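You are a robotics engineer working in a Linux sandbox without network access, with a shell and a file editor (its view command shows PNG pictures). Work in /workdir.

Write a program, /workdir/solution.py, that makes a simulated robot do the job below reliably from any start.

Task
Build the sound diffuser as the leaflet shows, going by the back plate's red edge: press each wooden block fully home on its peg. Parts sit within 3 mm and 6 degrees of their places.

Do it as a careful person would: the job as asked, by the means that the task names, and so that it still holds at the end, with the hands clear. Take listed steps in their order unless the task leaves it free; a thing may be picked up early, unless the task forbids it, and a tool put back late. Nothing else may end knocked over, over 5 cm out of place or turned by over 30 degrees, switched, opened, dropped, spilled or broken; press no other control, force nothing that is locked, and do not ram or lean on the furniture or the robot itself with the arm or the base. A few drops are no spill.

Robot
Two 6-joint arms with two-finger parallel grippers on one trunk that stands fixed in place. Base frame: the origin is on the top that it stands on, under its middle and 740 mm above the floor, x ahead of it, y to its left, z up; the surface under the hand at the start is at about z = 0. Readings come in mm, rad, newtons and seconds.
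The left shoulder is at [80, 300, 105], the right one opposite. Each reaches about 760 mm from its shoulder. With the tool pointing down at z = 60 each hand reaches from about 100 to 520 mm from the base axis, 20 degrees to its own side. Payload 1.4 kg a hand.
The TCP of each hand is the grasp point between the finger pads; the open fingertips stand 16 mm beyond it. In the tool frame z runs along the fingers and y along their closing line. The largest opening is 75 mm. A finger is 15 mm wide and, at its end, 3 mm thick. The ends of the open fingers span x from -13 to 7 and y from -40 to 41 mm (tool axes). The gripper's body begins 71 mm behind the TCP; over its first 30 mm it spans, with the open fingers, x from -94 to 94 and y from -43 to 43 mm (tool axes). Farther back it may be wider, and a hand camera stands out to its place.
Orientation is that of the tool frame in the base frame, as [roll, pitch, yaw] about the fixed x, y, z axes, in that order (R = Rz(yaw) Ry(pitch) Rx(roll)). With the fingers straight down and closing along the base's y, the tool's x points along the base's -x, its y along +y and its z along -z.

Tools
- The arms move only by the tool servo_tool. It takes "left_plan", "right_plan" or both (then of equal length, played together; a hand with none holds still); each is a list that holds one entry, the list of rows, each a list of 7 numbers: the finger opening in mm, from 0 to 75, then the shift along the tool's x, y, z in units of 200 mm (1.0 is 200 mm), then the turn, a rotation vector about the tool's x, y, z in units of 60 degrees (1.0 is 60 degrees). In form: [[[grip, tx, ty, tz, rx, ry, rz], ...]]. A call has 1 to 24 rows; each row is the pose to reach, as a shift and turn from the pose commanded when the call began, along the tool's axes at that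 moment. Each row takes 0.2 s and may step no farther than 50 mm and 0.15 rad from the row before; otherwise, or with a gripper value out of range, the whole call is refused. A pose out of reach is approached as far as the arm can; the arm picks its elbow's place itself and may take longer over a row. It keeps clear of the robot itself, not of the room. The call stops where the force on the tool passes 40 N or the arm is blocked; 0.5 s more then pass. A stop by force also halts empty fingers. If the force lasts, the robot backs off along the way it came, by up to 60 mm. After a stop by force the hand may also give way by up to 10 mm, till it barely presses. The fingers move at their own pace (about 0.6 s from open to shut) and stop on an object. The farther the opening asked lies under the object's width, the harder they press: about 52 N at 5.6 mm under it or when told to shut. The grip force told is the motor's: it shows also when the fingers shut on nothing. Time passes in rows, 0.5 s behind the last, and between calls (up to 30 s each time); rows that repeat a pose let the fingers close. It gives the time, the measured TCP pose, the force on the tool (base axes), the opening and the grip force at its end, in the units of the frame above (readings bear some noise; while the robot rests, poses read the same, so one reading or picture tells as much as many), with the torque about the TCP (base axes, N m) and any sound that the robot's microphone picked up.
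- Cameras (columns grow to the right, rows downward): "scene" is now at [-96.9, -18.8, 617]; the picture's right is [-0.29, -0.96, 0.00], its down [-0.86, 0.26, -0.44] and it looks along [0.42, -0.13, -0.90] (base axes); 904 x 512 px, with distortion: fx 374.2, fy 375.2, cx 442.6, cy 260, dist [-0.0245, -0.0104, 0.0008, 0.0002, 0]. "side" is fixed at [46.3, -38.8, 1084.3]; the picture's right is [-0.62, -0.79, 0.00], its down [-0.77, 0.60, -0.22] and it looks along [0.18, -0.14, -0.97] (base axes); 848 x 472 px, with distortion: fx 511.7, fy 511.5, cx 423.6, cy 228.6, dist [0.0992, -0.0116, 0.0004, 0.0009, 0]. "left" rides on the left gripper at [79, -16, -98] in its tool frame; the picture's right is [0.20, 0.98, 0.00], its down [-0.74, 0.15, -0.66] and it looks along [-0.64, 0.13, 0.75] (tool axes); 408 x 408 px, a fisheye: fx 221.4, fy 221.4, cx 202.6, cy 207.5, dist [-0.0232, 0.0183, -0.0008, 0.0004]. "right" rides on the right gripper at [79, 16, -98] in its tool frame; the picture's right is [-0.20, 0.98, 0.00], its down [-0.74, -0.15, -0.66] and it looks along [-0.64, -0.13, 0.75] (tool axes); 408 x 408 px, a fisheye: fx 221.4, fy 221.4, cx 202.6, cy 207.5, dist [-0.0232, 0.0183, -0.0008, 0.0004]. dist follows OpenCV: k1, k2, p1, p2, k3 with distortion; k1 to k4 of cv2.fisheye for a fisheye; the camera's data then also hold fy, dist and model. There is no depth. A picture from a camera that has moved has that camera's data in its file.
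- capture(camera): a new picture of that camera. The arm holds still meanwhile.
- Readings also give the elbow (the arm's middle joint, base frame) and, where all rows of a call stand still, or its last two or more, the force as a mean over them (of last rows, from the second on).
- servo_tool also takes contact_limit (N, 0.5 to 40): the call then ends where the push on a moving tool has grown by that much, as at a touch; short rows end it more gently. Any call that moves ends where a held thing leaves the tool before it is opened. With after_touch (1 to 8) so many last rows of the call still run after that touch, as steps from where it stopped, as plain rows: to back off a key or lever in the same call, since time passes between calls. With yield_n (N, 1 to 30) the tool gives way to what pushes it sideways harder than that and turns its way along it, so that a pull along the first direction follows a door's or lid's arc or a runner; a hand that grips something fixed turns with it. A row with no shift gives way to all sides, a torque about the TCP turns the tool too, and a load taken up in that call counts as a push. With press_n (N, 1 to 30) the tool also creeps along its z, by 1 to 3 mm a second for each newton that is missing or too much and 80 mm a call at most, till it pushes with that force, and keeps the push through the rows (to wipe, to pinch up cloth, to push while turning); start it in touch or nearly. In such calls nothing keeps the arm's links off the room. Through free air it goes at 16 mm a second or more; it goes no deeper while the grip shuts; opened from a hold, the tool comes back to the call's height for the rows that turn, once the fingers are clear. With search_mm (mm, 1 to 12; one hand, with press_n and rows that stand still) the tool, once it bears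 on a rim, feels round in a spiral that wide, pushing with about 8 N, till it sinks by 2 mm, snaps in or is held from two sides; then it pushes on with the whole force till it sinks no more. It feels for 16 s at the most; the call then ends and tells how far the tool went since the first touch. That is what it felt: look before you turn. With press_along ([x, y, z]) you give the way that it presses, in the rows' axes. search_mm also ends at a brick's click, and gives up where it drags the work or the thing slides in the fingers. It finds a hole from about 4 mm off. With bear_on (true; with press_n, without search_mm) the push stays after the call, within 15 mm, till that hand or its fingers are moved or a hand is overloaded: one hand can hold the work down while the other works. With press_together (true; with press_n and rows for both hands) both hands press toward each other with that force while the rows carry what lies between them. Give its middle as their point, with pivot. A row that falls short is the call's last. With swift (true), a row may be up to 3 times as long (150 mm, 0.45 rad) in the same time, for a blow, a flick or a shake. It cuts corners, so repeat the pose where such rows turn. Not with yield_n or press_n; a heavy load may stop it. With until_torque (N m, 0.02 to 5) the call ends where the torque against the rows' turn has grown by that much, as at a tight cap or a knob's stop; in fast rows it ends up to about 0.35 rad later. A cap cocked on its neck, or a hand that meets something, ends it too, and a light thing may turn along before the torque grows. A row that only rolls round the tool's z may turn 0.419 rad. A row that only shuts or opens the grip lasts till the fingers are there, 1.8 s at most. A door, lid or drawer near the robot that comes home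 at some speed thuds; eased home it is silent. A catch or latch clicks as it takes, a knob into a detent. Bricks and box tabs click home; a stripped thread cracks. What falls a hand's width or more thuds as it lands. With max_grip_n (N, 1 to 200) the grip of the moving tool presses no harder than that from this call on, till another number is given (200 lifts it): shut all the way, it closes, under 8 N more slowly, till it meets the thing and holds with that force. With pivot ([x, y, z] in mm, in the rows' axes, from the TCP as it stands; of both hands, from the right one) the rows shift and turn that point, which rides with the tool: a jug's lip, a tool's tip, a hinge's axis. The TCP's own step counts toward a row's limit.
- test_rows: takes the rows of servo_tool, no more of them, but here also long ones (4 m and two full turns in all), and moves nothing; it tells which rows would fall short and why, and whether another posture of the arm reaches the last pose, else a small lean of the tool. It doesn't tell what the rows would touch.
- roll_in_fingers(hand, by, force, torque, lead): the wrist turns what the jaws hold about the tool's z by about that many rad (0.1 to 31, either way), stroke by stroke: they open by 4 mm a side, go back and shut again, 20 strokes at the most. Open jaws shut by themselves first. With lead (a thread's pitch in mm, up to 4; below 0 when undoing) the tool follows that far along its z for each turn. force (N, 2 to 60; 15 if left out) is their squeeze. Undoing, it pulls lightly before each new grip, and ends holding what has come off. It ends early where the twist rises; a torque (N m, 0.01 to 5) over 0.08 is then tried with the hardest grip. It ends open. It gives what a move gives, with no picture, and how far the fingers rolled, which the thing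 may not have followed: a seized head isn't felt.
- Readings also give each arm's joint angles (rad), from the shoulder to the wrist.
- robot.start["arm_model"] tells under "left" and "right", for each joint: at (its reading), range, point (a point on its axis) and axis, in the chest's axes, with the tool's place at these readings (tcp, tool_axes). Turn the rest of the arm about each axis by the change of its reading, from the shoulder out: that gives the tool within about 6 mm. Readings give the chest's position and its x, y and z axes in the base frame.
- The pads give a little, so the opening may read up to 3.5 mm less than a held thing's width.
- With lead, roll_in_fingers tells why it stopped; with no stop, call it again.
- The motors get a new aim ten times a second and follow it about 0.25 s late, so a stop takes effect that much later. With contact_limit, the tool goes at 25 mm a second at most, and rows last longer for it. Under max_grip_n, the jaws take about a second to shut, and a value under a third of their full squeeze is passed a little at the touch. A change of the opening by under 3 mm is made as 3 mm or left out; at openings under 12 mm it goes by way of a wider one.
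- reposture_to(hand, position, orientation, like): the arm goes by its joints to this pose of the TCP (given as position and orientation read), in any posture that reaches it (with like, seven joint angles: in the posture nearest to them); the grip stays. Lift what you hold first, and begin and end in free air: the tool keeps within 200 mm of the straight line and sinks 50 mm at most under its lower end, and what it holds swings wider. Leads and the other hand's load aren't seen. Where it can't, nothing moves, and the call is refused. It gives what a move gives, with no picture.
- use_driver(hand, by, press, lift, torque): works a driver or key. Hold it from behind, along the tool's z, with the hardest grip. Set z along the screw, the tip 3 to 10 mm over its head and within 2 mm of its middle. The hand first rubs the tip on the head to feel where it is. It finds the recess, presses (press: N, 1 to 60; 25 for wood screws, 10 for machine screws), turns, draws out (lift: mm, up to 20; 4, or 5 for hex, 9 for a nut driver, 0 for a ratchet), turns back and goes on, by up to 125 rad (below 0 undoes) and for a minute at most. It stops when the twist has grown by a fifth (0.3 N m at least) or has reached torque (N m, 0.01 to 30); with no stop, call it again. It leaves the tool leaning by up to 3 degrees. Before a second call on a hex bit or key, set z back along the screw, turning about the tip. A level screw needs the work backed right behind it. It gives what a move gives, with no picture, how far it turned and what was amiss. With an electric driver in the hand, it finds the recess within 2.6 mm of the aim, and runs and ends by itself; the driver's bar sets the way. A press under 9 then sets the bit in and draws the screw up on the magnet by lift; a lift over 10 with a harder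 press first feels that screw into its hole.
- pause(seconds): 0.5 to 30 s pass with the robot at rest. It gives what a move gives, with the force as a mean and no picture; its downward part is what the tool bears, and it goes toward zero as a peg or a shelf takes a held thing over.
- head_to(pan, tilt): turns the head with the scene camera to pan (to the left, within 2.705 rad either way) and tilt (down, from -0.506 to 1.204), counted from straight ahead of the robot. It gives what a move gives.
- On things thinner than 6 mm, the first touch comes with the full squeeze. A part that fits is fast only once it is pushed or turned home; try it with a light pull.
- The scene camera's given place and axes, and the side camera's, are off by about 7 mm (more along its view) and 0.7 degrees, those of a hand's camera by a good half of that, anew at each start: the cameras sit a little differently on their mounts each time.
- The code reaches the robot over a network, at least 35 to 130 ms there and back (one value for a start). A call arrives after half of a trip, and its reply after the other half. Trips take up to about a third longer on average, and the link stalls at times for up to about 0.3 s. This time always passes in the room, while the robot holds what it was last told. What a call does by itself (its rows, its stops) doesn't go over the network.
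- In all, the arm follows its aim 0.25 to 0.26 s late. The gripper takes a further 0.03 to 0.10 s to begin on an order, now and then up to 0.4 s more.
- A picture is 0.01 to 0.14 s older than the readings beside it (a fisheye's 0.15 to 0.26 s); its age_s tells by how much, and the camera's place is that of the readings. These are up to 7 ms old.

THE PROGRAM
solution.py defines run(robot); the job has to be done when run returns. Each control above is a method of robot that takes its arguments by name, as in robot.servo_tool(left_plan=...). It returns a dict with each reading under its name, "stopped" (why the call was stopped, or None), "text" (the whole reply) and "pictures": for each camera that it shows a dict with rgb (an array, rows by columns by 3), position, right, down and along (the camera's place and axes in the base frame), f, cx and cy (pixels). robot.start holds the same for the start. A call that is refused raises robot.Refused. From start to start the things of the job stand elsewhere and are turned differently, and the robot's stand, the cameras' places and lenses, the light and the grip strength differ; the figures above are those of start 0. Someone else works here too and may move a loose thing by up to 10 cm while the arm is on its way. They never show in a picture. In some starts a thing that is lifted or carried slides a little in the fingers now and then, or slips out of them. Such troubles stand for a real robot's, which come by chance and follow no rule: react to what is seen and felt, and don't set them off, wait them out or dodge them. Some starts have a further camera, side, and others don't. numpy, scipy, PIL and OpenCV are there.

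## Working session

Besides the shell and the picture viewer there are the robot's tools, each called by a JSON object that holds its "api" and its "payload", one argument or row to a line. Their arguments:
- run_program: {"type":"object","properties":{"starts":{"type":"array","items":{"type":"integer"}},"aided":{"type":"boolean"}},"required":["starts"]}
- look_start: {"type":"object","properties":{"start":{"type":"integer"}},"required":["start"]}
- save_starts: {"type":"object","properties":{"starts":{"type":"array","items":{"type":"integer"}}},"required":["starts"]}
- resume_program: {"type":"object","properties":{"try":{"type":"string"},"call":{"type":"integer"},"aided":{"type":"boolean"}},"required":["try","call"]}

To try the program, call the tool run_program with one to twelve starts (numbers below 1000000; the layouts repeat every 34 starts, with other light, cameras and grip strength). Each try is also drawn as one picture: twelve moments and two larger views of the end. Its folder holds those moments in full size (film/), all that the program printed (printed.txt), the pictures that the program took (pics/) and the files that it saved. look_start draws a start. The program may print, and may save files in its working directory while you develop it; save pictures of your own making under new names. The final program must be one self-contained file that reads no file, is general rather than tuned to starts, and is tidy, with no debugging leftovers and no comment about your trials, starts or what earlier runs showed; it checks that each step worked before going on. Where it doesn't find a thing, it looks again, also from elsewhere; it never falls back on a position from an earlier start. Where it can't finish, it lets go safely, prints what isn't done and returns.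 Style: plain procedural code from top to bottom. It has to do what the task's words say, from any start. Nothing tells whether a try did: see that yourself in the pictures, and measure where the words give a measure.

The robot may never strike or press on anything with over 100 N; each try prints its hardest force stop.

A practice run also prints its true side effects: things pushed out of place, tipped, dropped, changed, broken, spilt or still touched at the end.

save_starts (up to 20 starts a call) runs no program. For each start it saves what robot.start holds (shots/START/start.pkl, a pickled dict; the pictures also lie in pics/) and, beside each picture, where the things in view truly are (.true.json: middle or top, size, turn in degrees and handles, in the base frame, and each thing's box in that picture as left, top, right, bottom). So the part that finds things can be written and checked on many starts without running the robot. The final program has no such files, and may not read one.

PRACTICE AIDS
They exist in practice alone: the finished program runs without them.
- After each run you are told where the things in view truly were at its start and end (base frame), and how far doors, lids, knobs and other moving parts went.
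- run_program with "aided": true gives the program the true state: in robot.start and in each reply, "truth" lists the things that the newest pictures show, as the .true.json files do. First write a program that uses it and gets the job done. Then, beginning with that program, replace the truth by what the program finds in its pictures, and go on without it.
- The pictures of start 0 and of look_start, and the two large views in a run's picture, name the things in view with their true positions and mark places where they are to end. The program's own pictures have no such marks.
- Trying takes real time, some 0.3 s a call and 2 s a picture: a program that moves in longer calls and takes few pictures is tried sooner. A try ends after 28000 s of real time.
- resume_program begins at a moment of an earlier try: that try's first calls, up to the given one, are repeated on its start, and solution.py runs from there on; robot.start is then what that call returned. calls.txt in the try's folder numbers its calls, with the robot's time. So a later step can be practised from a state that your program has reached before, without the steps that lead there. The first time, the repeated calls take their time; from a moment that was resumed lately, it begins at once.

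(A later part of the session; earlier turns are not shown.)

```bash
cd /workdir && cat src/25_room.py src/30_see.py
```

```text
# ---------------------------------------------------------------- keeping clear of things

# Balls that fill the gripper, as x, y, z and radius in the tool frame; a finger's y counts from its pad.
FINGER_BALLS = np.array([(x, r - 0.5, z, r) for z, r, xs in (
    (14, 2.0, (-9, -2, 5)), (5, 3.5, (-11, -3, 4)), (-6, 4.5, (-17, -7, 3)), (-20, 7.0, (-23, -11, 1)),
    (-37, 10.0, (-31, -17, -2)), (-56, 13.0, (-39, -22, -5)), (-74, 14.0, (-44, -24, -5))) for x in xs])
BODY_BALLS = np.array([(x, y, -83, 19) for x in (-78, -55, -32, -8) for y in (-27, 0, 27)]
                      + [(-44, 0, -112, 34), (-44, 0, -140, 34), (-44, 0, -166, 38)])
POLE_TOP = np.array([-70.0, 0.0, 620.0])
CAMERA_BALLS = np.array([(79, 16, -98, 22), (52, 16, -104, 15), (24, 16, -104, 15)])


def hand_balls(hand, width):
    finger = FINGER_BALLS + (0, width / 2, 0, 0)
    camera = CAMERA_BALLS * (1, 1 if hand == "right" else -1, 1, 1)
    return np.vstack([finger, finger * (1, -1, 1, 1), BODY_BALLS, camera])


def segment_distance(points, start, end):
    way, reach = (end - start)[..., None, :], points - start[..., None, :]
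    part = np.clip((reach * way).sum(-1) / (way * way).sum(-1), 0, 1)
    return np.linalg.norm(reach - part[..., None] * way, axis=-1)


def block_balls(block):
    reach = block["half"] - 5
    levels = np.linspace(-reach[2], reach[2], int(reach[2] / 15) + 2)
    points = [(x, y, z) for x in (-reach[0], reach[0]) for y in (-reach[1], reach[1]) for z in levels]
    return np.c_[apply(block["pose"], np.array(points)), np.full(len(points), 7.0)]


def ball_room(points, radii, boxes):
    """Least distance from the boxes and the table, for each row of balls."""
    room = (points[..., 2] - radii).min(-1)
    middle = points.mean(-2)
    size = (np.linalg.norm(points - middle[:, None], axis=-1) + radii).max(-1)
    lowest = room.copy()
    for box in boxes:
        top = box["pose"][2, 3] + np.abs(box["pose"][2, :3]) @ box["half"]
        near = np.nonzero((lowest < top + 30) & (box_distance(middle, box) < size + 30))[0]
        room[near] = np.minimum(room[near], (box_distance(points[near], box) - radii).min(-1))
    return room


def arm_room(arm, joints, width, boxes, held=None):
    """For rows of joint angles, the arm's least distance from the boxes, and from the robot itself."""
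    tool, (shoulder, elbow, pitch, wrist) = arm_chain(arm["hand"], joints)
    balls = hand_balls(arm["hand"], width)
    if held is not None:
        balls = np.vstack([balls, block_balls(held)])
    hand = balls[:, :3] @ tool[:, :3, :3].transpose(0, 2, 1) + tool[:, None, :3, 3]
    limbs = np.stack([shoulder + (elbow - shoulder) * t for t in (0.4, 0.7, 1)]
                     + [elbow + (pitch - elbow) * t for t in (0.25, 0.5, 0.75, 1)] + [(pitch + wrist) / 2], 1)
    foot = ARM_BASE[arm["hand"]]
    girth = np.minimum(balls[:, 3], 10) + np.maximum(balls[:, 3] - 22, 0)
    own = np.min([(segment_distance(hand, start, end) - girth).min(1) - gap for start, end, gap in (
        (shoulder, elbow, 52), (foot, foot + SHOULDER_UP * EZ, 67), (0 * EZ, 100 * EZ, 55), (100 * EZ, POLE_TOP, 45))]
        + [segment_distance(limbs, 100 * EZ, POLE_TOP).min(1) - 85], 0)
    moved = base_shift(arm)[:3, 3]
    return np.minimum(ball_room(hand + moved, balls[:, 3], boxes), ball_room(limbs + moved, 42.0, boxes)), own


def reach_room(arm, joints):
    """How far the joints are from their stops, and from a stretched elbow or a folded wrist."""
    read = joints - arm["errors"][:6]
    return np.min([joint_room(read), read[..., 2] - FOREARM_BEND - 0.3, 1.4 - np.abs(read[..., 4])], 0)


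def arm_boxes(arm, joints):
    """Boxes round an arm: its foot, three for the hand, then its limbs."""
    tool, (shoulder, elbow, pitch, wrist) = arm_chain(arm["hand"], joints)
    across = np.cross(elbow - shoulder, pitch - elbow)
    across /= np.linalg.norm(across)
    boxes = [span_box("robot", shift(ARM_BASE[arm["hand"]]), (-42, -42, 0), (42, 42, 130)),
             span_box("robot", tool, (-96, -55, -200), (10, 55, -64)),
             span_box("robot", tool, (-50, -55, -64), (8, 55, 16)),
             span_box("robot", tool, (10, -35, -120), (100, 35, -78))]
    for start, end, pieces in ((shoulder, elbow, 3), (elbow, pitch, 3), (pitch, wrist, 1)):
        way = (end - start) / np.linalg.norm(end - start)
        axes, half = np.c_[np.cross(across, way), across, way], np.linalg.norm(end - start) / pieces / 2 + 25
        for i in range(pieces):
            boxes.append(make_box("robot", frame(axes, start + (end - start) * (i + 0.5) / pieces), (42, 46, half)))
    return [dict(box, pose=base_shift(arm) @ box["pose"]) for box in boxes]


def fittings(plate):
    """The cleats that hold the back plate, and its hangers."""
    cleats = [span_box("brown", plate, np.r_[np.minimum(a, b), BOARD_TOP], np.r_[np.maximum(a, b), 22])
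              for sign in ((1, 1), (1, -1), (-1, 1), (-1, -1))
              for a, b in np.array([((100, 70), (111, 111)), ((70, 100), (111, 111))]) * sign]
    return cleats + [span_box("beige", plate, (100, y - 12, BOARD_TOP), (123, y + 12, 24)) for y in (-61, 61)]


def board_box(plate):
    return span_box("board", plate, (-BOARD_HALF[0], -BOARD_HALF[1], 0), BOARD_HALF + (BOARD_TOP,))


def fixtures(job):
    """All that stands on the table but for the loose blocks, with the zone past the board's right end."""
    plate = job["plate"]
    return [board_box(plate), span_box("plate", plate, (-111, -111, 0), (123, 111, 24)),
            span_box("zone", plate, (-180, -700, 0), (200, -BOARD_HALF[1] - 22, 125)), job["leaflet"]
            ] + built_boxes(job)


def obstacles(job, left_out=None):
    """What the arms have to keep clear of; until the blocks are found, that is all they might fill."""
    if not job["surveyed"]:
        return fixtures(job) + [span_box("zone", job["plate"], (-160, -400, 0), (160, 400, 115))]
    return fixtures(job) + [b for b in job["blocks"] if b is not left_out]


def built_boxes(job):
    """The back plate with its free pegs and the blocks that are home."""
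    return (plate_boxes(job["plate"], [cell for cell in CELLS if cell not in job["done"]])
            + [make_block(DESIGN[r][c], seat_pose(job, (r, c))) for r, c in job["done"]])


def seat_pose(job, cell):
    return job["plate"] @ shift(np.r_[PEG_XY[cell], PLATE_TOP + LENGTH[DESIGN[cell[0]][cell[1]]] / 2])


def leaflet_box(x, y, yaw):
    """The leaflet, from the middle of its lower edge."""
    face = frame(rot(yaw * EZ) @ rot(LEAFLET_LEAN * EY), (x, y, 0))
    return span_box("leaflet", face, (-5, -LEAFLET_SIZE[0] / 2, 0), (100, LEAFLET_SIZE[0] / 2, LEAFLET_SIZE[1]))
# ---------------------------------------------------------------- pictures

def make_view(picture):
    u, _, v = np.linalg.svd(np.array([picture["right"], picture["down"], picture["along"]], float).T)
    rgb = np.asarray(picture["rgb"]).astype(np.float32)
    view = {"pose": frame(u @ v, picture["position"]), "cov": None,
            "rgb": cv2.GaussianBlur(rgb, (0, 0), 0.6),
            "focal": np.array([picture["f"], picture.get("fy", picture["f"])]),
            "centre": np.array([picture["cx"], picture["cy"]]),
            "dist": np.r_[picture.get("dist", []), np.zeros(5)],
            "fisheye": picture.get("model") == "fisheye"}
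    usable = np.zeros(rgb.shape[:2], np.uint8)
    usable[4:-4, 4:-4] = 1
    if view["fisheye"]:
        rows, columns = np.indices(usable.shape)
        usable[np.hypot(columns - picture["cx"], rows - picture["cy"]) > 1.07 * picture["f"]] = 0
    view["usable"] = usable
    return view


def project(view, points):
    local = (points - view["pose"][:3, 3]) @ view["pose"][:3, :3]
    x, y, z, k = local[..., 0], local[..., 1], local[..., 2], view["dist"]
    if view["fisheye"]:
        radius = np.hypot(x, y) + 1e-9
        angle = np.arctan2(radius, z)
        s = np.minimum(angle * angle, 2.0)
        gain = angle * (1 + s * (k[0] + s * (k[1] + s * (k[2] + s * k[3])))) / radius
        u, v = gain * x, gain * y
    else:
        x, y = x / np.maximum(z, 1.0), y / np.maximum(z, 1.0)
        s = np.minimum(x * x + y * y, 2.5)
        gain = 1 + s * (k[0] + s * (k[1] + s * k[4]))
        u = x * gain + 2 * k[2] * x * y + k[3] * (s + 2 * x * x)
        v = y * gain + k[2] * (s + 2 * y * y) + 2 * k[3] * x * y
    return np.stack([u, v], -1) * view["focal"] + view["centre"]


def interpolate(image, pixels):
    flat = pixels.reshape(-1, 2).astype(np.float32)
    grid = np.concatenate([flat, np.zeros((1024 - len(flat) % 1024, 2), np.float32)]).reshape(-1, 1024, 2)
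    values = cv2.remap(image, grid, None, cv2.INTER_LINEAR, borderMode=cv2.BORDER_REPLICATE)
    return values.reshape((-1,) + image.shape[2:])[:len(flat)].reshape(pixels.shape[:-1] + image.shape[2:])


def nearest(image, pixels, *channel):
    columns = np.clip(pixels[..., 0] + 0.5, 0, image.shape[1] - 1).astype(int)
    rows = np.clip(pixels[..., 1] + 0.5, 0, image.shape[0] - 1).astype(int)
    return image[(rows, columns) + channel]


def paint(image, view, points, value, margin):
    """Fill the part of a picture that the hull of some points covers."""
    pairs = np.array(np.triu_indices(len(points), 1))
    parts = np.linspace(0, 1, 5)[:, None, None]
    points = (points[pairs[0]] * parts + points[pairs[1]] * (1 - parts)).reshape(-1, 3)
    points = points[(points - view["pose"][:3, 3]) @ view["pose"][:3, 2] > 15]
    if len(points):
        hull = cv2.convexHull(np.clip(project(view, points), -3000, 3000).round().astype(np.int32))
        cv2.fillConvexPoly(image, hull, value)
        if margin:
            cv2.polylines(image, [hull], True, value, 2 * margin)
    return image


def blot(view, points, margin):
    paint(view["usable"], view, points, 0, margin)


def in_sight(view, points, boxes):
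    """Which points lie in the usable picture with no box before them."""
    seen = nearest(view["usable"], project(view, points)) > 0
    if boxes:
        eye = view["pose"][:3, 3]
        seen &= ray_entry(eye, points, boxes).min(1) > 1 - 1.5 / np.linalg.norm(points - eye, axis=1)
    return seen


def board_colour(view, plate, boxes):
    """Colour of the grey board in a picture, or None if too little of it shows."""
    x, y = np.meshgrid(np.arange(-120, 121, 12.0), np.r_[-355:-120:12.0, 125:356:12.0])
    points = apply(plate, np.c_[x.ravel(), y.ravel(), np.full(x.size, BOARD_TOP + 1)])
    colours = np.log(nearest(view["rgb"], project(view, points[in_sight(view, points, boxes)])) + 4)
    colours = colours[np.ptp(colours, axis=1) < 0.35]
    if len(colours) < 60:
        return None
    light = colours.mean(1, keepdims=True)
    return np.exp(np.median(colours - light, 0) + np.median(light))


def read_colours(view, white):
    """Give each pixel its probability of showing each material. A channel at its limit may be brighter."""
    rgb = cv2.GaussianBlur(view["rgb"], (0, 0), 0.6) + 4
    red, green, blue = np.log(rgb / white.astype(np.float32)).transpose(2, 0, 1)
    grain, full = (1.2 / rgb[..., 1]) ** 2, np.clip((rgb - 244) / 10, 0, 1).transpose(2, 0, 1)
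    odds = []
    for means, sigmas in MATERIALS.values():
        g = green + full[1] * np.maximum(blue + means[1] - 0.12 * green - green, 0)
        r = red + full[0] * np.maximum(g + means[0] + 0.35 * (g - blue) - red, 0)
        light = (r + g + blue) / 3
        features = (r - g - 0.35 * (g - blue), g - blue + 0.12 * light, light)
        variances = [grain + s * s for s in sigmas]
        distance = sum((f - m) ** 2 / v for f, m, v in zip(features, means, variances))
        odds.append((1 + distance / 6) ** -4.5 / np.sqrt(variances[0] * variances[1] * variances[2]))
    odds = np.stack(odds, -1)
    view["material"] = odds / (odds.sum(-1, keepdims=True) + 0.15)
    view["white"] = white


# ---------------------------------------------------------------- fitting boxes to pictures

EDGE_SAMPLES = 8
ALONG_EDGE = np.exp(-0.5 * (np.subtract.outer(np.arange(EDGE_SAMPLES), np.arange(EDGE_SAMPLES)) / 1.5) ** 2)


@functools.lru_cache(maxsize=None)
def edge_model(half):
    """Pieces of a box's edges: sample points, normals of the two faces, direction."""
    points, normals, directions = [], [], []
    for a in range(3):
        b, c, axes = (a + 1) % 3, (a + 2) % 3, np.eye(3)
        pieces = int(np.ceil(half[a] / 26))
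        steps = np.linspace(-1, 1, pieces * EDGE_SAMPLES) * (half[a] - min(2.5, 0.3 * half[a]))
        for first in (axes[b], -axes[b]):
            for second in (axes[c], -axes[c]):
                for row in steps.reshape(pieces, EDGE_SAMPLES):
                    points.append(row[:, None] * axes[a] + half[b] * first + half[c] * second)
                    normals.append((first, second))
                    directions.append(axes[a])
    return np.array(points), np.array(normals), np.array(directions)


def visible_edges(view, boxes, others):
    """The edges of the boxes as a view should show them; the other boxes only hide things."""
    eye, parts = view["pose"][:3, 3], []
    for i, box in enumerate(boxes):
        points, normals, directions = edge_model(tuple(box["half"]))
        axes = box["pose"][:3, :3]
        to_eye = (eye - box["pose"][:3, 3]) @ axes - points[:, EDGE_SAMPLES // 2]
        facing = np.einsum("sjk,sk->sj", normals, to_eye) / np.linalg.norm(to_eye, axis=1)[:, None]
        outline = facing.min(1) < 0
        keep = (facing.max(1) > 0) & (outline | ((facing.min(1) > 0.15) & (box["half"][0] > 10)))
        if box["kind"] not in LENGTH:
            keep &= normals[:, :, 2].max(1) > 0
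            outline = keep
        parts.append((np.full(keep.sum(), i), apply(box["pose"], points[keep]), directions[keep] @ axes.T,
                      normals[keep].sum(1) @ axes.T, outline[keep]))
    owner, points, direction, outward, outline = (np.concatenate(p) for p in zip(*parts))
    pixels = project(view, points)
    seen = nearest(view["usable"], pixels) > 0
    shown = seen.sum(1) > 1
    owner, points, direction, outward, outline, pixels, seen = (
        a[shown] for a in (owner, points, direction, outward, outline, pixels, seen))
    along = project(view, points + 0.5 * direction[:, None]) - pixels
    normal = along[..., ::-1] * (1, -1) / (np.linalg.norm(along, axis=-1, keepdims=True) + 1e-9)
    side = ((project(view, points + 0.5 * outward[:, None]) - pixels) * normal).sum(-1, keepdims=True)
    kinds = np.array([MATERIAL_INDEX.get(b["kind"], -1) for b in boxes + others])
    outline = np.repeat(outline[:, None], EDGE_SAMPLES, 1)
    for grow in (0.8, -0.8):
        probes = (points + grow * outward[:, None]).reshape(-1, 3)
        entry = ray_entry(eye, probes, boxes + others)
        entry[np.arange(len(probes)), np.repeat(owner, EDGE_SAMPLES)] = np.inf
        first = entry.min(1).reshape(seen.shape)
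        seen = seen & (first > 1 - 2.5 / np.linalg.norm(points - eye, axis=-1))
        if grow > 0:
            behind = kinds[entry.argmin(1)].reshape(seen.shape)
            outline = outline & ~(np.isfinite(first) & (behind == kinds[owner][:, None]))
    spacing = np.linalg.norm(pixels[:, -1] - pixels[:, 0], axis=-1) / (EDGE_SAMPLES - 1)
    return {"owner": owner, "points": points, "pixels": pixels, "normal": normal * np.where(side < 0, -1, 1),
            "outline": outline, "seen": seen, "material": kinds[owner],
            "share": seen * np.minimum(spacing / 4, 1)[:, None]}


def find_edges(view, edges, reach):
    """How many pixels off each expected edge the real one lies, and how well it shows."""
    steps = np.arange(-reach - 2.5, reach + 2.6, 0.5)
    normal = edges["normal"][:, :, None]
    pixels = edges["pixels"][:, :, None] + normal * steps[:, None]
    blend = ALONG_EDGE * edges["seen"][:, None, :]
    blend = blend / (blend.sum(-1, keepdims=True) + 1e-6)
    sideways = normal[..., ::-1] * (0.8, -0.8)
    colours = (interpolate(view["rgb"], pixels + sideways) + interpolate(view["rgb"], pixels - sideways)) / 2
    colours = (blend @ colours.reshape(len(blend), EDGE_SAMPLES, 3 * len(steps))).reshape(colours.shape)
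    slope = np.linalg.norm(colours[:, :, 2:] - colours[:, :, :-2], axis=-1)
    before, here, after = slope[..., 2:-4], slope[..., 3:-3], slope[..., 4:-2]
    contrast = here / (colours[:, :, 4:-4].mean(-1) + 0.3 * view["white"].mean())
    own = blend @ nearest(view["material"], pixels, edges["material"][:, None, None])
    inner, outer = own[..., :-8], own[..., 8:]
    likely = (0.08 + inner) * np.where(edges["outline"][..., None], 1.15 - outer, 0.3 + 0.7 * outer)
    score = np.sqrt(contrast) * likely * np.exp(-0.5 * (steps[4:-4] / reach) ** 2) * (here >= before) * (here >= after)
    best = score.argmax(-1)[..., None]
    before, here, after, contrast, likely, score = (
        np.take_along_axis(a, best, -1)[..., 0] for a in (before, here, after, contrast, likely, score))
    fraction = np.clip(0.5 * (before - after) / np.minimum(before - 2 * here + after, -1e-9), -0.5, 0.5)
    quality = np.clip((contrast - 0.025) / 0.1, 0, 1) * np.minimum(0.15 + 1.7 * likely, 1) * (score > 0)
    return steps[4:-4][best[..., 0]] + 0.5 * fraction, quality * edges["seen"]


def fit(views, boxes, others, reaches):
    """Move those views and boxes that have a covariance till the boxes' edges match the pictures.

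    Each box gets "shown", how much of its edges is in view, and "support", the part that was found.
    Returns the new covariances of what was moved, views first.
    """
    movers = [m for m in views + boxes if m["cov"] is not None]
    column = {id(m): 6 * i for i, m in enumerate(movers)}
    guesses = [m.pop("guess", m["pose"]) for m in movers]
    prior = np.zeros((6 * len(movers), 6 * len(movers)))
    for i, mover in enumerate(movers):
        prior[6 * i:6 * i + 6, 6 * i:6 * i + 6] = np.linalg.inv(mover["cov"])
    for reach in reaches:
        parts = []
        for view in views:
            edges = visible_edges(view, boxes, others)
            gap, quality = find_edges(view, edges, reach)
            seen = edges["seen"]
            points, normal = edges["points"][seen], edges["normal"][seen]
            owner = edges["owner"][np.nonzero(seen)[0]]
            pull = ((project(view, points + 0.1 * np.eye(3)[:, None]) - edges["pixels"][seen]) * normal).sum(-1).T / 0.1
            slopes = np.zeros((len(points), len(prior)))
            for mover, rows, sign in [(view, owner >= 0, -1)] + [(b, owner == i, 1) for i, b in enumerate(boxes)]:
                if id(mover) in column and rows.any():
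                    lever = np.cross(points[rows] - mover["pose"][:3, 3], pull[rows])
                    slopes[rows, column[id(mover)]:column[id(mover)] + 6] = sign * np.hstack([pull[rows], lever])
            parts.append((slopes, gap[seen], quality[seen], edges["share"][seen], owner))
        slopes, gap, quality, share, owner = (np.concatenate(p) for p in zip(*parts))
        drift = np.concatenate([offset(g, m["pose"]) for g, m in zip(guesses, movers)] + [[]])
        step, scale = np.zeros(len(prior)), max(0.45, reach / 4)
        for width in (3 * scale, 1.5 * scale, scale, scale):
            weight = quality * share / (1 + ((gap - slopes @ step) / width) ** 2) ** 2 / scale ** 2
            information = slopes.T @ (slopes * weight[:, None]) + prior
            step = np.linalg.solve(information, slopes.T @ (weight * gap) + prior @ drift)
        for i, mover in enumerate(movers):
            mover["pose"] = nudge(mover["pose"], step[6 * i:6 * i + 6])
    found = np.minimum(2 * quality, 1) * np.exp(-0.5 * ((gap - slopes @ step) / 0.7) ** 2)
    for i, box in enumerate(boxes):
        box["shown"] = share[owner == i].sum()
        box["support"] = (share * found)[owner == i].sum() / (box["shown"] + 1e-6)
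    covariance = np.linalg.inv(information)
    return [covariance[6 * i:6 * i + 6, 6 * i:6 * i + 6] for i in range(len(movers))]


def aim_view(view, boxes, others, reach, count=250):
    """Turn a view coarsely, so that the boxes' outlines enclose their colours."""
    edges = visible_edges(view, boxes, others)
    use = edges["seen"] & edges["outline"]
    if use.sum() < 20:
        return
    pick = np.linspace(0, use.sum() - 1, min(use.sum(), 350)).astype(int)
    points, normal, share = (edges[k][use][pick] for k in ("points", "normal", "share"))
    material = edges["material"][np.nonzero(use)[0]][pick]
    values, vectors = np.linalg.eigh(view["cov"])
    origin, random = view["pose"], np.random.default_rng(0)
    best = np.zeros(6)
    for width, band in ((1.0, reach), (0.45, 0.6 * reach), (0.2, 2.5), (0.1, 2.0)):
        tries = best + np.vstack([np.zeros(6), width * random.standard_normal((count, 6))])
        steps = (tries * np.sqrt(values)) @ vectors.T
        turns = Rotation.from_rotvec(steps[:, 3:]).as_matrix()
        pixels = project(view, (points - origin[:3, 3] - steps[:, None, :3]) @ turns + origin[:3, 3])
        inner = nearest(view["material"], pixels - band * normal, material)
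        outer = nearest(view["material"], pixels + band * normal, material)
        best = tries[((inner * (1.2 - outer)) @ share / share.sum() - 0.004 * (tries ** 2).sum(1)).argmax()]
    view["pose"] = nudge(origin, vectors @ (best * np.sqrt(values)))


def plate_boxes(plate, cells):
    """The back plate, its red edge and the pegs in the given cells."""
    edge = STRIP - PLATE_HALF
    boxes = [span_box("plate", plate, (edge, -PLATE_HALF, BOARD_TOP), (PLATE_HALF, PLATE_HALF, PLATE_TOP)),
             span_box("red", plate, (-PLATE_HALF, -PLATE_HALF, BOARD_TOP), (edge, PLATE_HALF, PLATE_TOP))]
    for cell in cells:
        peg = plate @ shift(np.r_[PEG_XY[cell], (PLATE_TOP + PEG_TOP) / 2])
        boxes.append(make_box("beige", peg, (PEG_HALF, PEG_HALF, (PEG_TOP - PLATE_TOP) / 2)))
    return boxes


def find_plate(view):
    """Rough pose of the back plate, by its pegs and its red edge; None if it isn't in the picture."""
    xs, ys = np.arange(-50, 750, 2.0), np.arange(-800, 800, 2.0)
    x, y = np.meshgrid(xs, ys, indexing="ij")
    pixels = project(view, np.stack([x, y, np.full_like(x, (PLATE_TOP + PEG_TOP) / 2)], -1))
    above = np.log(interpolate(view["rgb"], pixels) + 8)
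    light = cv2.GaussianBlur(above[..., :2].mean(-1), (0, 0), 1.2)
    ring = cv2.circle(np.zeros((23, 23), np.uint8), (11, 11), 10, 1, 1)
    pegs = cv2.GaussianBlur(np.clip(light - cv2.dilate(light, ring), 0, 0.6) * nearest(view["usable"], pixels), (0, 0), 1)
    red = cv2.GaussianBlur(np.clip(above[..., 0] - above[..., 1] - 0.6, 0, 0.5), (0, 0), 1.5)
    marks = ((pegs, np.array(list(PEG_XY.values()))), (red, np.array([(-100, y) for y in (-75, -25, 25, 75)])))
    best, plate, rim = 3.0, None, 70
    for heading in np.arange(0, 360, 3) * DEG:
        axes = rot(heading * EZ)
        score = sum(image[rim + i:i - rim, rim + j:j - rim]
                    for image, points in marks for i, j in np.round(points @ axes[:2, :2].T / 2).astype(int))
        if score.max() > best:
            i, j = np.unravel_index(score.argmax(), score.shape)
            best, plate = score.max(), frame(axes, (xs[i + rim], ys[j + rim], 0))
    return plate




def find_leaflet(view, plate):
    """The leaflet, whose white rim stands out from the table behind the board."""
    half, heights = LEAFLET_SIZE[0] / 2, np.arange(10, 150, 12.0)
    rim = np.array([(0, y, 0) for y in np.linspace(10 - half, half - 10, 30)] + [(0, y, z) for y in (-half, half) for z in heights])
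    inward = np.where(rim[:, 2:] > 0, -np.sign(rim[:, 1:2]) * EY, EZ) @ rot(LEAFLET_LEAN * EY).T
    rim = rim @ rot(LEAFLET_LEAN * EY).T
    x, y = (a.ravel() for a in np.meshgrid(np.arange(130, 280, 3.0), np.arange(-200, 200, 5.0)))
    feet = apply(plate, np.c_[x, y, 0 * x])
    white = cv2.GaussianBlur(view["material"][..., MATERIAL_INDEX["board"]], (0, 0), 1)
    best = (-np.inf,)
    for yaw in np.arctan2(plate[1, 0], plate[0, 0]) + np.arange(-12, 13, 2) * DEG:
        inner, outer = (project(view, feet[:, None] + (rim + step * inward) @ rot(yaw * EZ).T) for step in (6, -6))
        score = ((nearest(white, inner) - nearest(white, outer)) * nearest(view["usable"], outer)).mean(1)
        best = max(best, (score.max(), *feet[score.argmax(), :2], yaw))
    return leaflet_box(*best[1:])
```

```bash
cd /workdir && cat src/40_arm.py
```

```text
# ---------------------------------------------------------------- moving an arm

# An arm's errors: joint offsets, sag, wind-up under the motors' push, camera mount, base shift.
ERROR_MEAN = np.r_[np.zeros(12), np.full(6, 0.25), np.zeros(8)]
ERROR_SIGMA = np.r_[np.full(6, 2.0 * DEG), np.array([0.01, 1, 1, 1.5, 1.5, 1]) * DEG, np.full(6, 0.2),
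                    np.full(3, 2.5), np.full(3, 0.4 * DEG), np.full(2, 11.0)]
ERROR_WANDER = np.array([0.2, 0.3, 0.3, 0.6, 0.6, 0.6]) * DEG
FRICTION = np.array([0.35, 0.7, 0.6, 0.8, 0.8, 0.55]) * DEG
PARKED = {"left": frame(tool_axes(20 * DEG, 25 * DEG), (310, 390, 200)),
          "right": frame(tool_axes(-85 * DEG, 25 * DEG), (83, -565, 200))}


def read_pose(reply, hand):
    return frame(Rotation.from_euler("xyz", reply[hand + "_orientation"]).as_matrix(), reply[hand + "_position"])


def make_arm(start, hand):
    read = read_pose(start, hand)
    return {"hand": hand, "aim": read, "read": read, "grip": 75.0, "width": start[hand + "_width"],
            "mount": inv(read) @ make_view(start["pictures"][hand])["pose"], "held": None, "white": None,
            "errors": ERROR_MEAN.copy(), "cov": np.diag(ERROR_SIGMA ** 2), "friction": np.array([FRICTION, FRICTION]),
            "parked": ik(hand, PARKED[hand]), "way": np.zeros(6)}


def take_readings(job, reply):
    for arm in job["arms"].values():
        read = read_pose(reply, arm["hand"])
        moved = np.abs(ik(arm["hand"], read) - ik(arm["hand"], arm["read"]))
        arm["cov"][:6, :6] += np.diag(ERROR_WANDER ** 2 * np.minimum(moved.sum() / 2 + moved * 5, 1))
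        arm["read"], arm["width"] = read, reply[arm["hand"] + "_width"]
        arm["force"] = np.array(reply[arm["hand"] + "_contact_force"])
    return reply


def motor_push(arm):
    """How far the joints' aims lie beyond their readings."""
    return ik(arm["hand"], arm["aim"]) - ik(arm["hand"], arm["read"])


def joint_errors(arm, joints, push, errors):
    weight = jacobian(arm["hand"], joints, shift((-44, 0, -70)))[2] / (300, 300, 300, 150, 100, 100)
    return errors[:6] + errors[6:12] * weight - errors[12:18] * push


def true_joints(arm, errors=None):
    joints = ik(arm["hand"], arm["read"])
    push = np.clip(motor_push(arm), -3 * DEG, 3 * DEG)
    return joints + joint_errors(arm, joints, push, arm["errors"] if errors is None else errors)


def base_shift(arm):
    return shift(np.r_[arm["errors"][24:], 0])


def true_tool(arm):
    return base_shift(arm) @ fk(arm["hand"], true_joints(arm))


def true_mount(arm):
    return nudge(arm["mount"], arm["errors"][18:24])


def joints_for(arm, tool):
    return ik(arm["hand"], inv(base_shift(arm)) @ tool)


def camera_guess(arm):
    """Where the hand's camera should be, and how that depends on the arm's errors."""
    def camera(errors):
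        return (shift(np.r_[errors[24:], 0]) @ fk(arm["hand"], true_joints(arm, errors))
                @ nudge(arm["mount"], errors[18:24]))
    pose = camera(arm["errors"])
    steps = np.diag(ERROR_SIGMA * 0.01)
    return pose, np.array([offset(camera(arm["errors"] + s), pose) / s.sum() for s in steps]).T


def learn_errors(arm, slopes, miss, prior, posterior):
    """Update the arm's errors from a miss and its covariances before and after it was measured."""
    gain = arm["cov"] @ slopes.T @ np.linalg.inv(prior)
    mount = true_mount(arm)
    arm["errors"] = arm["errors"] + gain @ miss
    arm["cov"] = arm["cov"] - gain @ (prior - posterior) @ gain.T
    if arm["held"] is not None:
        arm["held"]["pose"] = true_mount(arm) @ inv(mount) @ arm["held"]["pose"]


def aims_along(arm, path):
    """The poses to command so that the joints follow a path in spite of errors and friction."""
    here, push, aims = true_joints(arm), np.clip(motor_push(arm), -2 * DEG, 2 * DEG), []
    arm["way"] = np.zeros(6)
    for joints in path:
        way = np.sign(joints - here) * (np.abs(joints - here) > 0.08 * DEG)
        needed = np.maximum(np.where(way > 0, *arm["friction"]), np.minimum(way * push, 1.6 * DEG))
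        push, here = np.where(way != 0, way * needed, push), np.where(way != 0, joints, here)
        arm["way"] = np.where(way != 0, way, arm["way"])
        aim = here - joint_errors(arm, here, push, arm["errors"]) + push
        aims.append(fk(arm["hand"], np.clip(aim, JOINT_RANGE[:, 0], JOINT_RANGE[:, 1])))
    return aims


def between(start, end, stride, angle):
    """Poses along the straight way between two poses, without the first."""
    step = offset(end, start)
    count = int(max(np.linalg.norm(step[:3]) / stride, np.linalg.norm(step[3:]) / angle)) + 1
    return [nudge(start, step * (i + 1) / count) for i in range(count - 1)] + [end]


def as_rows(arm, poses):
    steps = [inv(arm["aim"]) @ pose for pose in poses]
    rows = [[float(arm["grip"])] + (s[:3, 3] / 200).tolist() + (rotvec(s[:3, :3]) / (60 * DEG)).tolist() for s in steps]
    return {arm["hand"] + "_plan": [rows]}


def play(job, arm, aims):
    """Send poses to the arm as rows. Returns the last reply."""
    poses = [arm["aim"]]
    for aim in aims:
        poses += between(poses[-1], aim, 48, 0.145)
    for first in range(1, len(poses), 24):
        reply = take_readings(job, job["robot"].servo_tool(**as_rows(arm, poses[first:first + 24])))
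        arm["aim"] = arm["read"] if reply["stopped"] else poses[first:first + 24][-1]
        if reply["stopped"]:
            break
    return reply


def follow(job, arm, path, rest):
    """Move the joints along a path and wait for some rows. Tells whether the arm went unhindered."""
    before = ik(arm["hand"], arm["read"])
    reply = play(job, arm, aims_along(arm, list(path) + [path[-1]] * rest))
    needed = arm["way"] * motor_push(arm)
    slid = (np.abs(ik(arm["hand"], arm["read"]) - before) > 0.1 * DEG) & (np.abs(needed) < 1.8 * DEG)
    if rest > 1 and not reply["stopped"]:
        arm["friction"] += 0.5 * (needed - arm["friction"]) * slid * (arm["way"] == [[1], [-1]])
    return not reply["stopped"]


def glide(job, arm, tool, stride=20.0, rest=2):
    """Move the tool in a straight line."""
    path = joints_for(arm, np.array(between(true_tool(arm), tool, stride, 0.1)))
    return joint_room(path).min() > -0.1 and follow(job, arm, path, rest)


def set_grip(job, arm, width):
    arm["grip"] = width
    return play(job, arm, [arm["aim"]])


def retake_aim(job, arm):
    """Give the motors their aim anew where it is no longer what the rows have added up to."""
    if np.abs(motor_push(arm)).max() > 2.2 * DEG or arm["aim"] is arm["read"]:
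        pose = arm["read"].copy()
        try:
            take_readings(job, job["robot"].reposture_to(
                hand=arm["hand"], position=pose[:3, 3].tolist(),
                orientation=Rotation.from_matrix(pose[:3, :3]).as_euler("xyz").tolist()))
        except job["robot"].Refused:
            pass
        arm["aim"] = pose


def other_arm(job, arm):
    return job["arms"][HANDS[1 - HANDS.index(arm["hand"])]]


def find_route(job, arm, goal, boxes):
    """Rows of joint angles from here to the goal that keep clear of the boxes; None if there are none."""
    start = true_joints(arm)
    blend = np.array([np.interp(np.linspace(0, 1, 41), (0, 0.25, 0.75, 1), k) for k in np.eye(4)]).T
    knots = start + np.outer((0, 0.25, 0.75, 1), goal - start)
    limits = JOINT_RANGE + arm["errors"][:6, None] + (0.06, -0.06)
    for width, count in ((0, 1), (1, 50), (0.6, 40), (0.35, 30), (1.3, 90), (0.7, 60), (0.35, 60)):
        tries = np.tile(knots, (count, 1, 1))
        noise = job["random"].standard_normal((count - 1, 3, 6)) * (0.15, 0.2, 0.2, 0.25, 0.2, 0.2)
        tries[1:, 1:3] += width * (noise[:, :1] + 0.7 * noise[:, 1:] - (0, 0.12, 0.1, 0.1, 0, 0)
                                   + job["random"].normal(0, 0.12, (count - 1, 2, 1)) * (goal - start))
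        tries[:, 1:3] = np.clip(tries[:, 1:3], limits[:, 0], limits[:, 1])
        paths = (blend @ tries).reshape(-1, 6)
        room, own = arm_room(arm, paths, max(arm["width"], 42), boxes, arm["held"])
        spare = np.minimum(np.minimum(room, own + 12), 400 * reach_room(arm, paths) + 10).reshape(count, -1)
        wanted = np.minimum(np.minimum(spare[0, 0], spare[0, -1]), 22) - 2
        lack = np.maximum(np.minimum(28, np.minimum(spare[0, 0] + 2 * np.arange(41), spare[0, -1] + 2 * np.arange(41)[::-1])) - spare, 0)
        length = np.linalg.norm(np.diff(tries, axis=1), axis=2).sum(1)
        best = (length + 0.3 * lack.max(1) + lack.mean(1)).argmin()
        knots = tries[best]
        if lack[best].max() < 6 and spare[best].min() > wanted and width < 1:
            break
    if spare[best].min() < min(wanted, 8):
        return None
    path = [start]
    for a, b in zip(knots, knots[1:]):
        tools = fk(arm["hand"], np.linspace(a, b, 9))
        steps = np.array([offset(q, p) for p, q in zip(tools, tools[1:])])
        count = int(8 * max(np.linalg.norm(steps[:, :3], axis=1).max() / 42, np.linalg.norm(steps[:, 3:], axis=1).max() / 0.13)) + 1
        path += list(np.linspace(a, b, count + 1)[1:])
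    return path[1:]


def travel(job, arm, tool, rest=3):
    """Take the tool through free air to a pose. Tells whether it got there."""
    retake_aim(job, arm)
    idle = other_arm(job, arm)
    path = find_route(job, arm, joints_for(arm, tool), obstacles(job) + arm_boxes(idle, true_joints(idle)))
    return path is not None and follow(job, arm, path, rest)


def is_parked(arm):
    return np.linalg.norm(arm["read"][:3, 3] - PARKED[arm["hand"]][:3, 3]) < 60


def park(job, arm):
    return is_parked(arm) or travel(job, arm, base_shift(arm) @ PARKED[arm["hand"]], 1)
```

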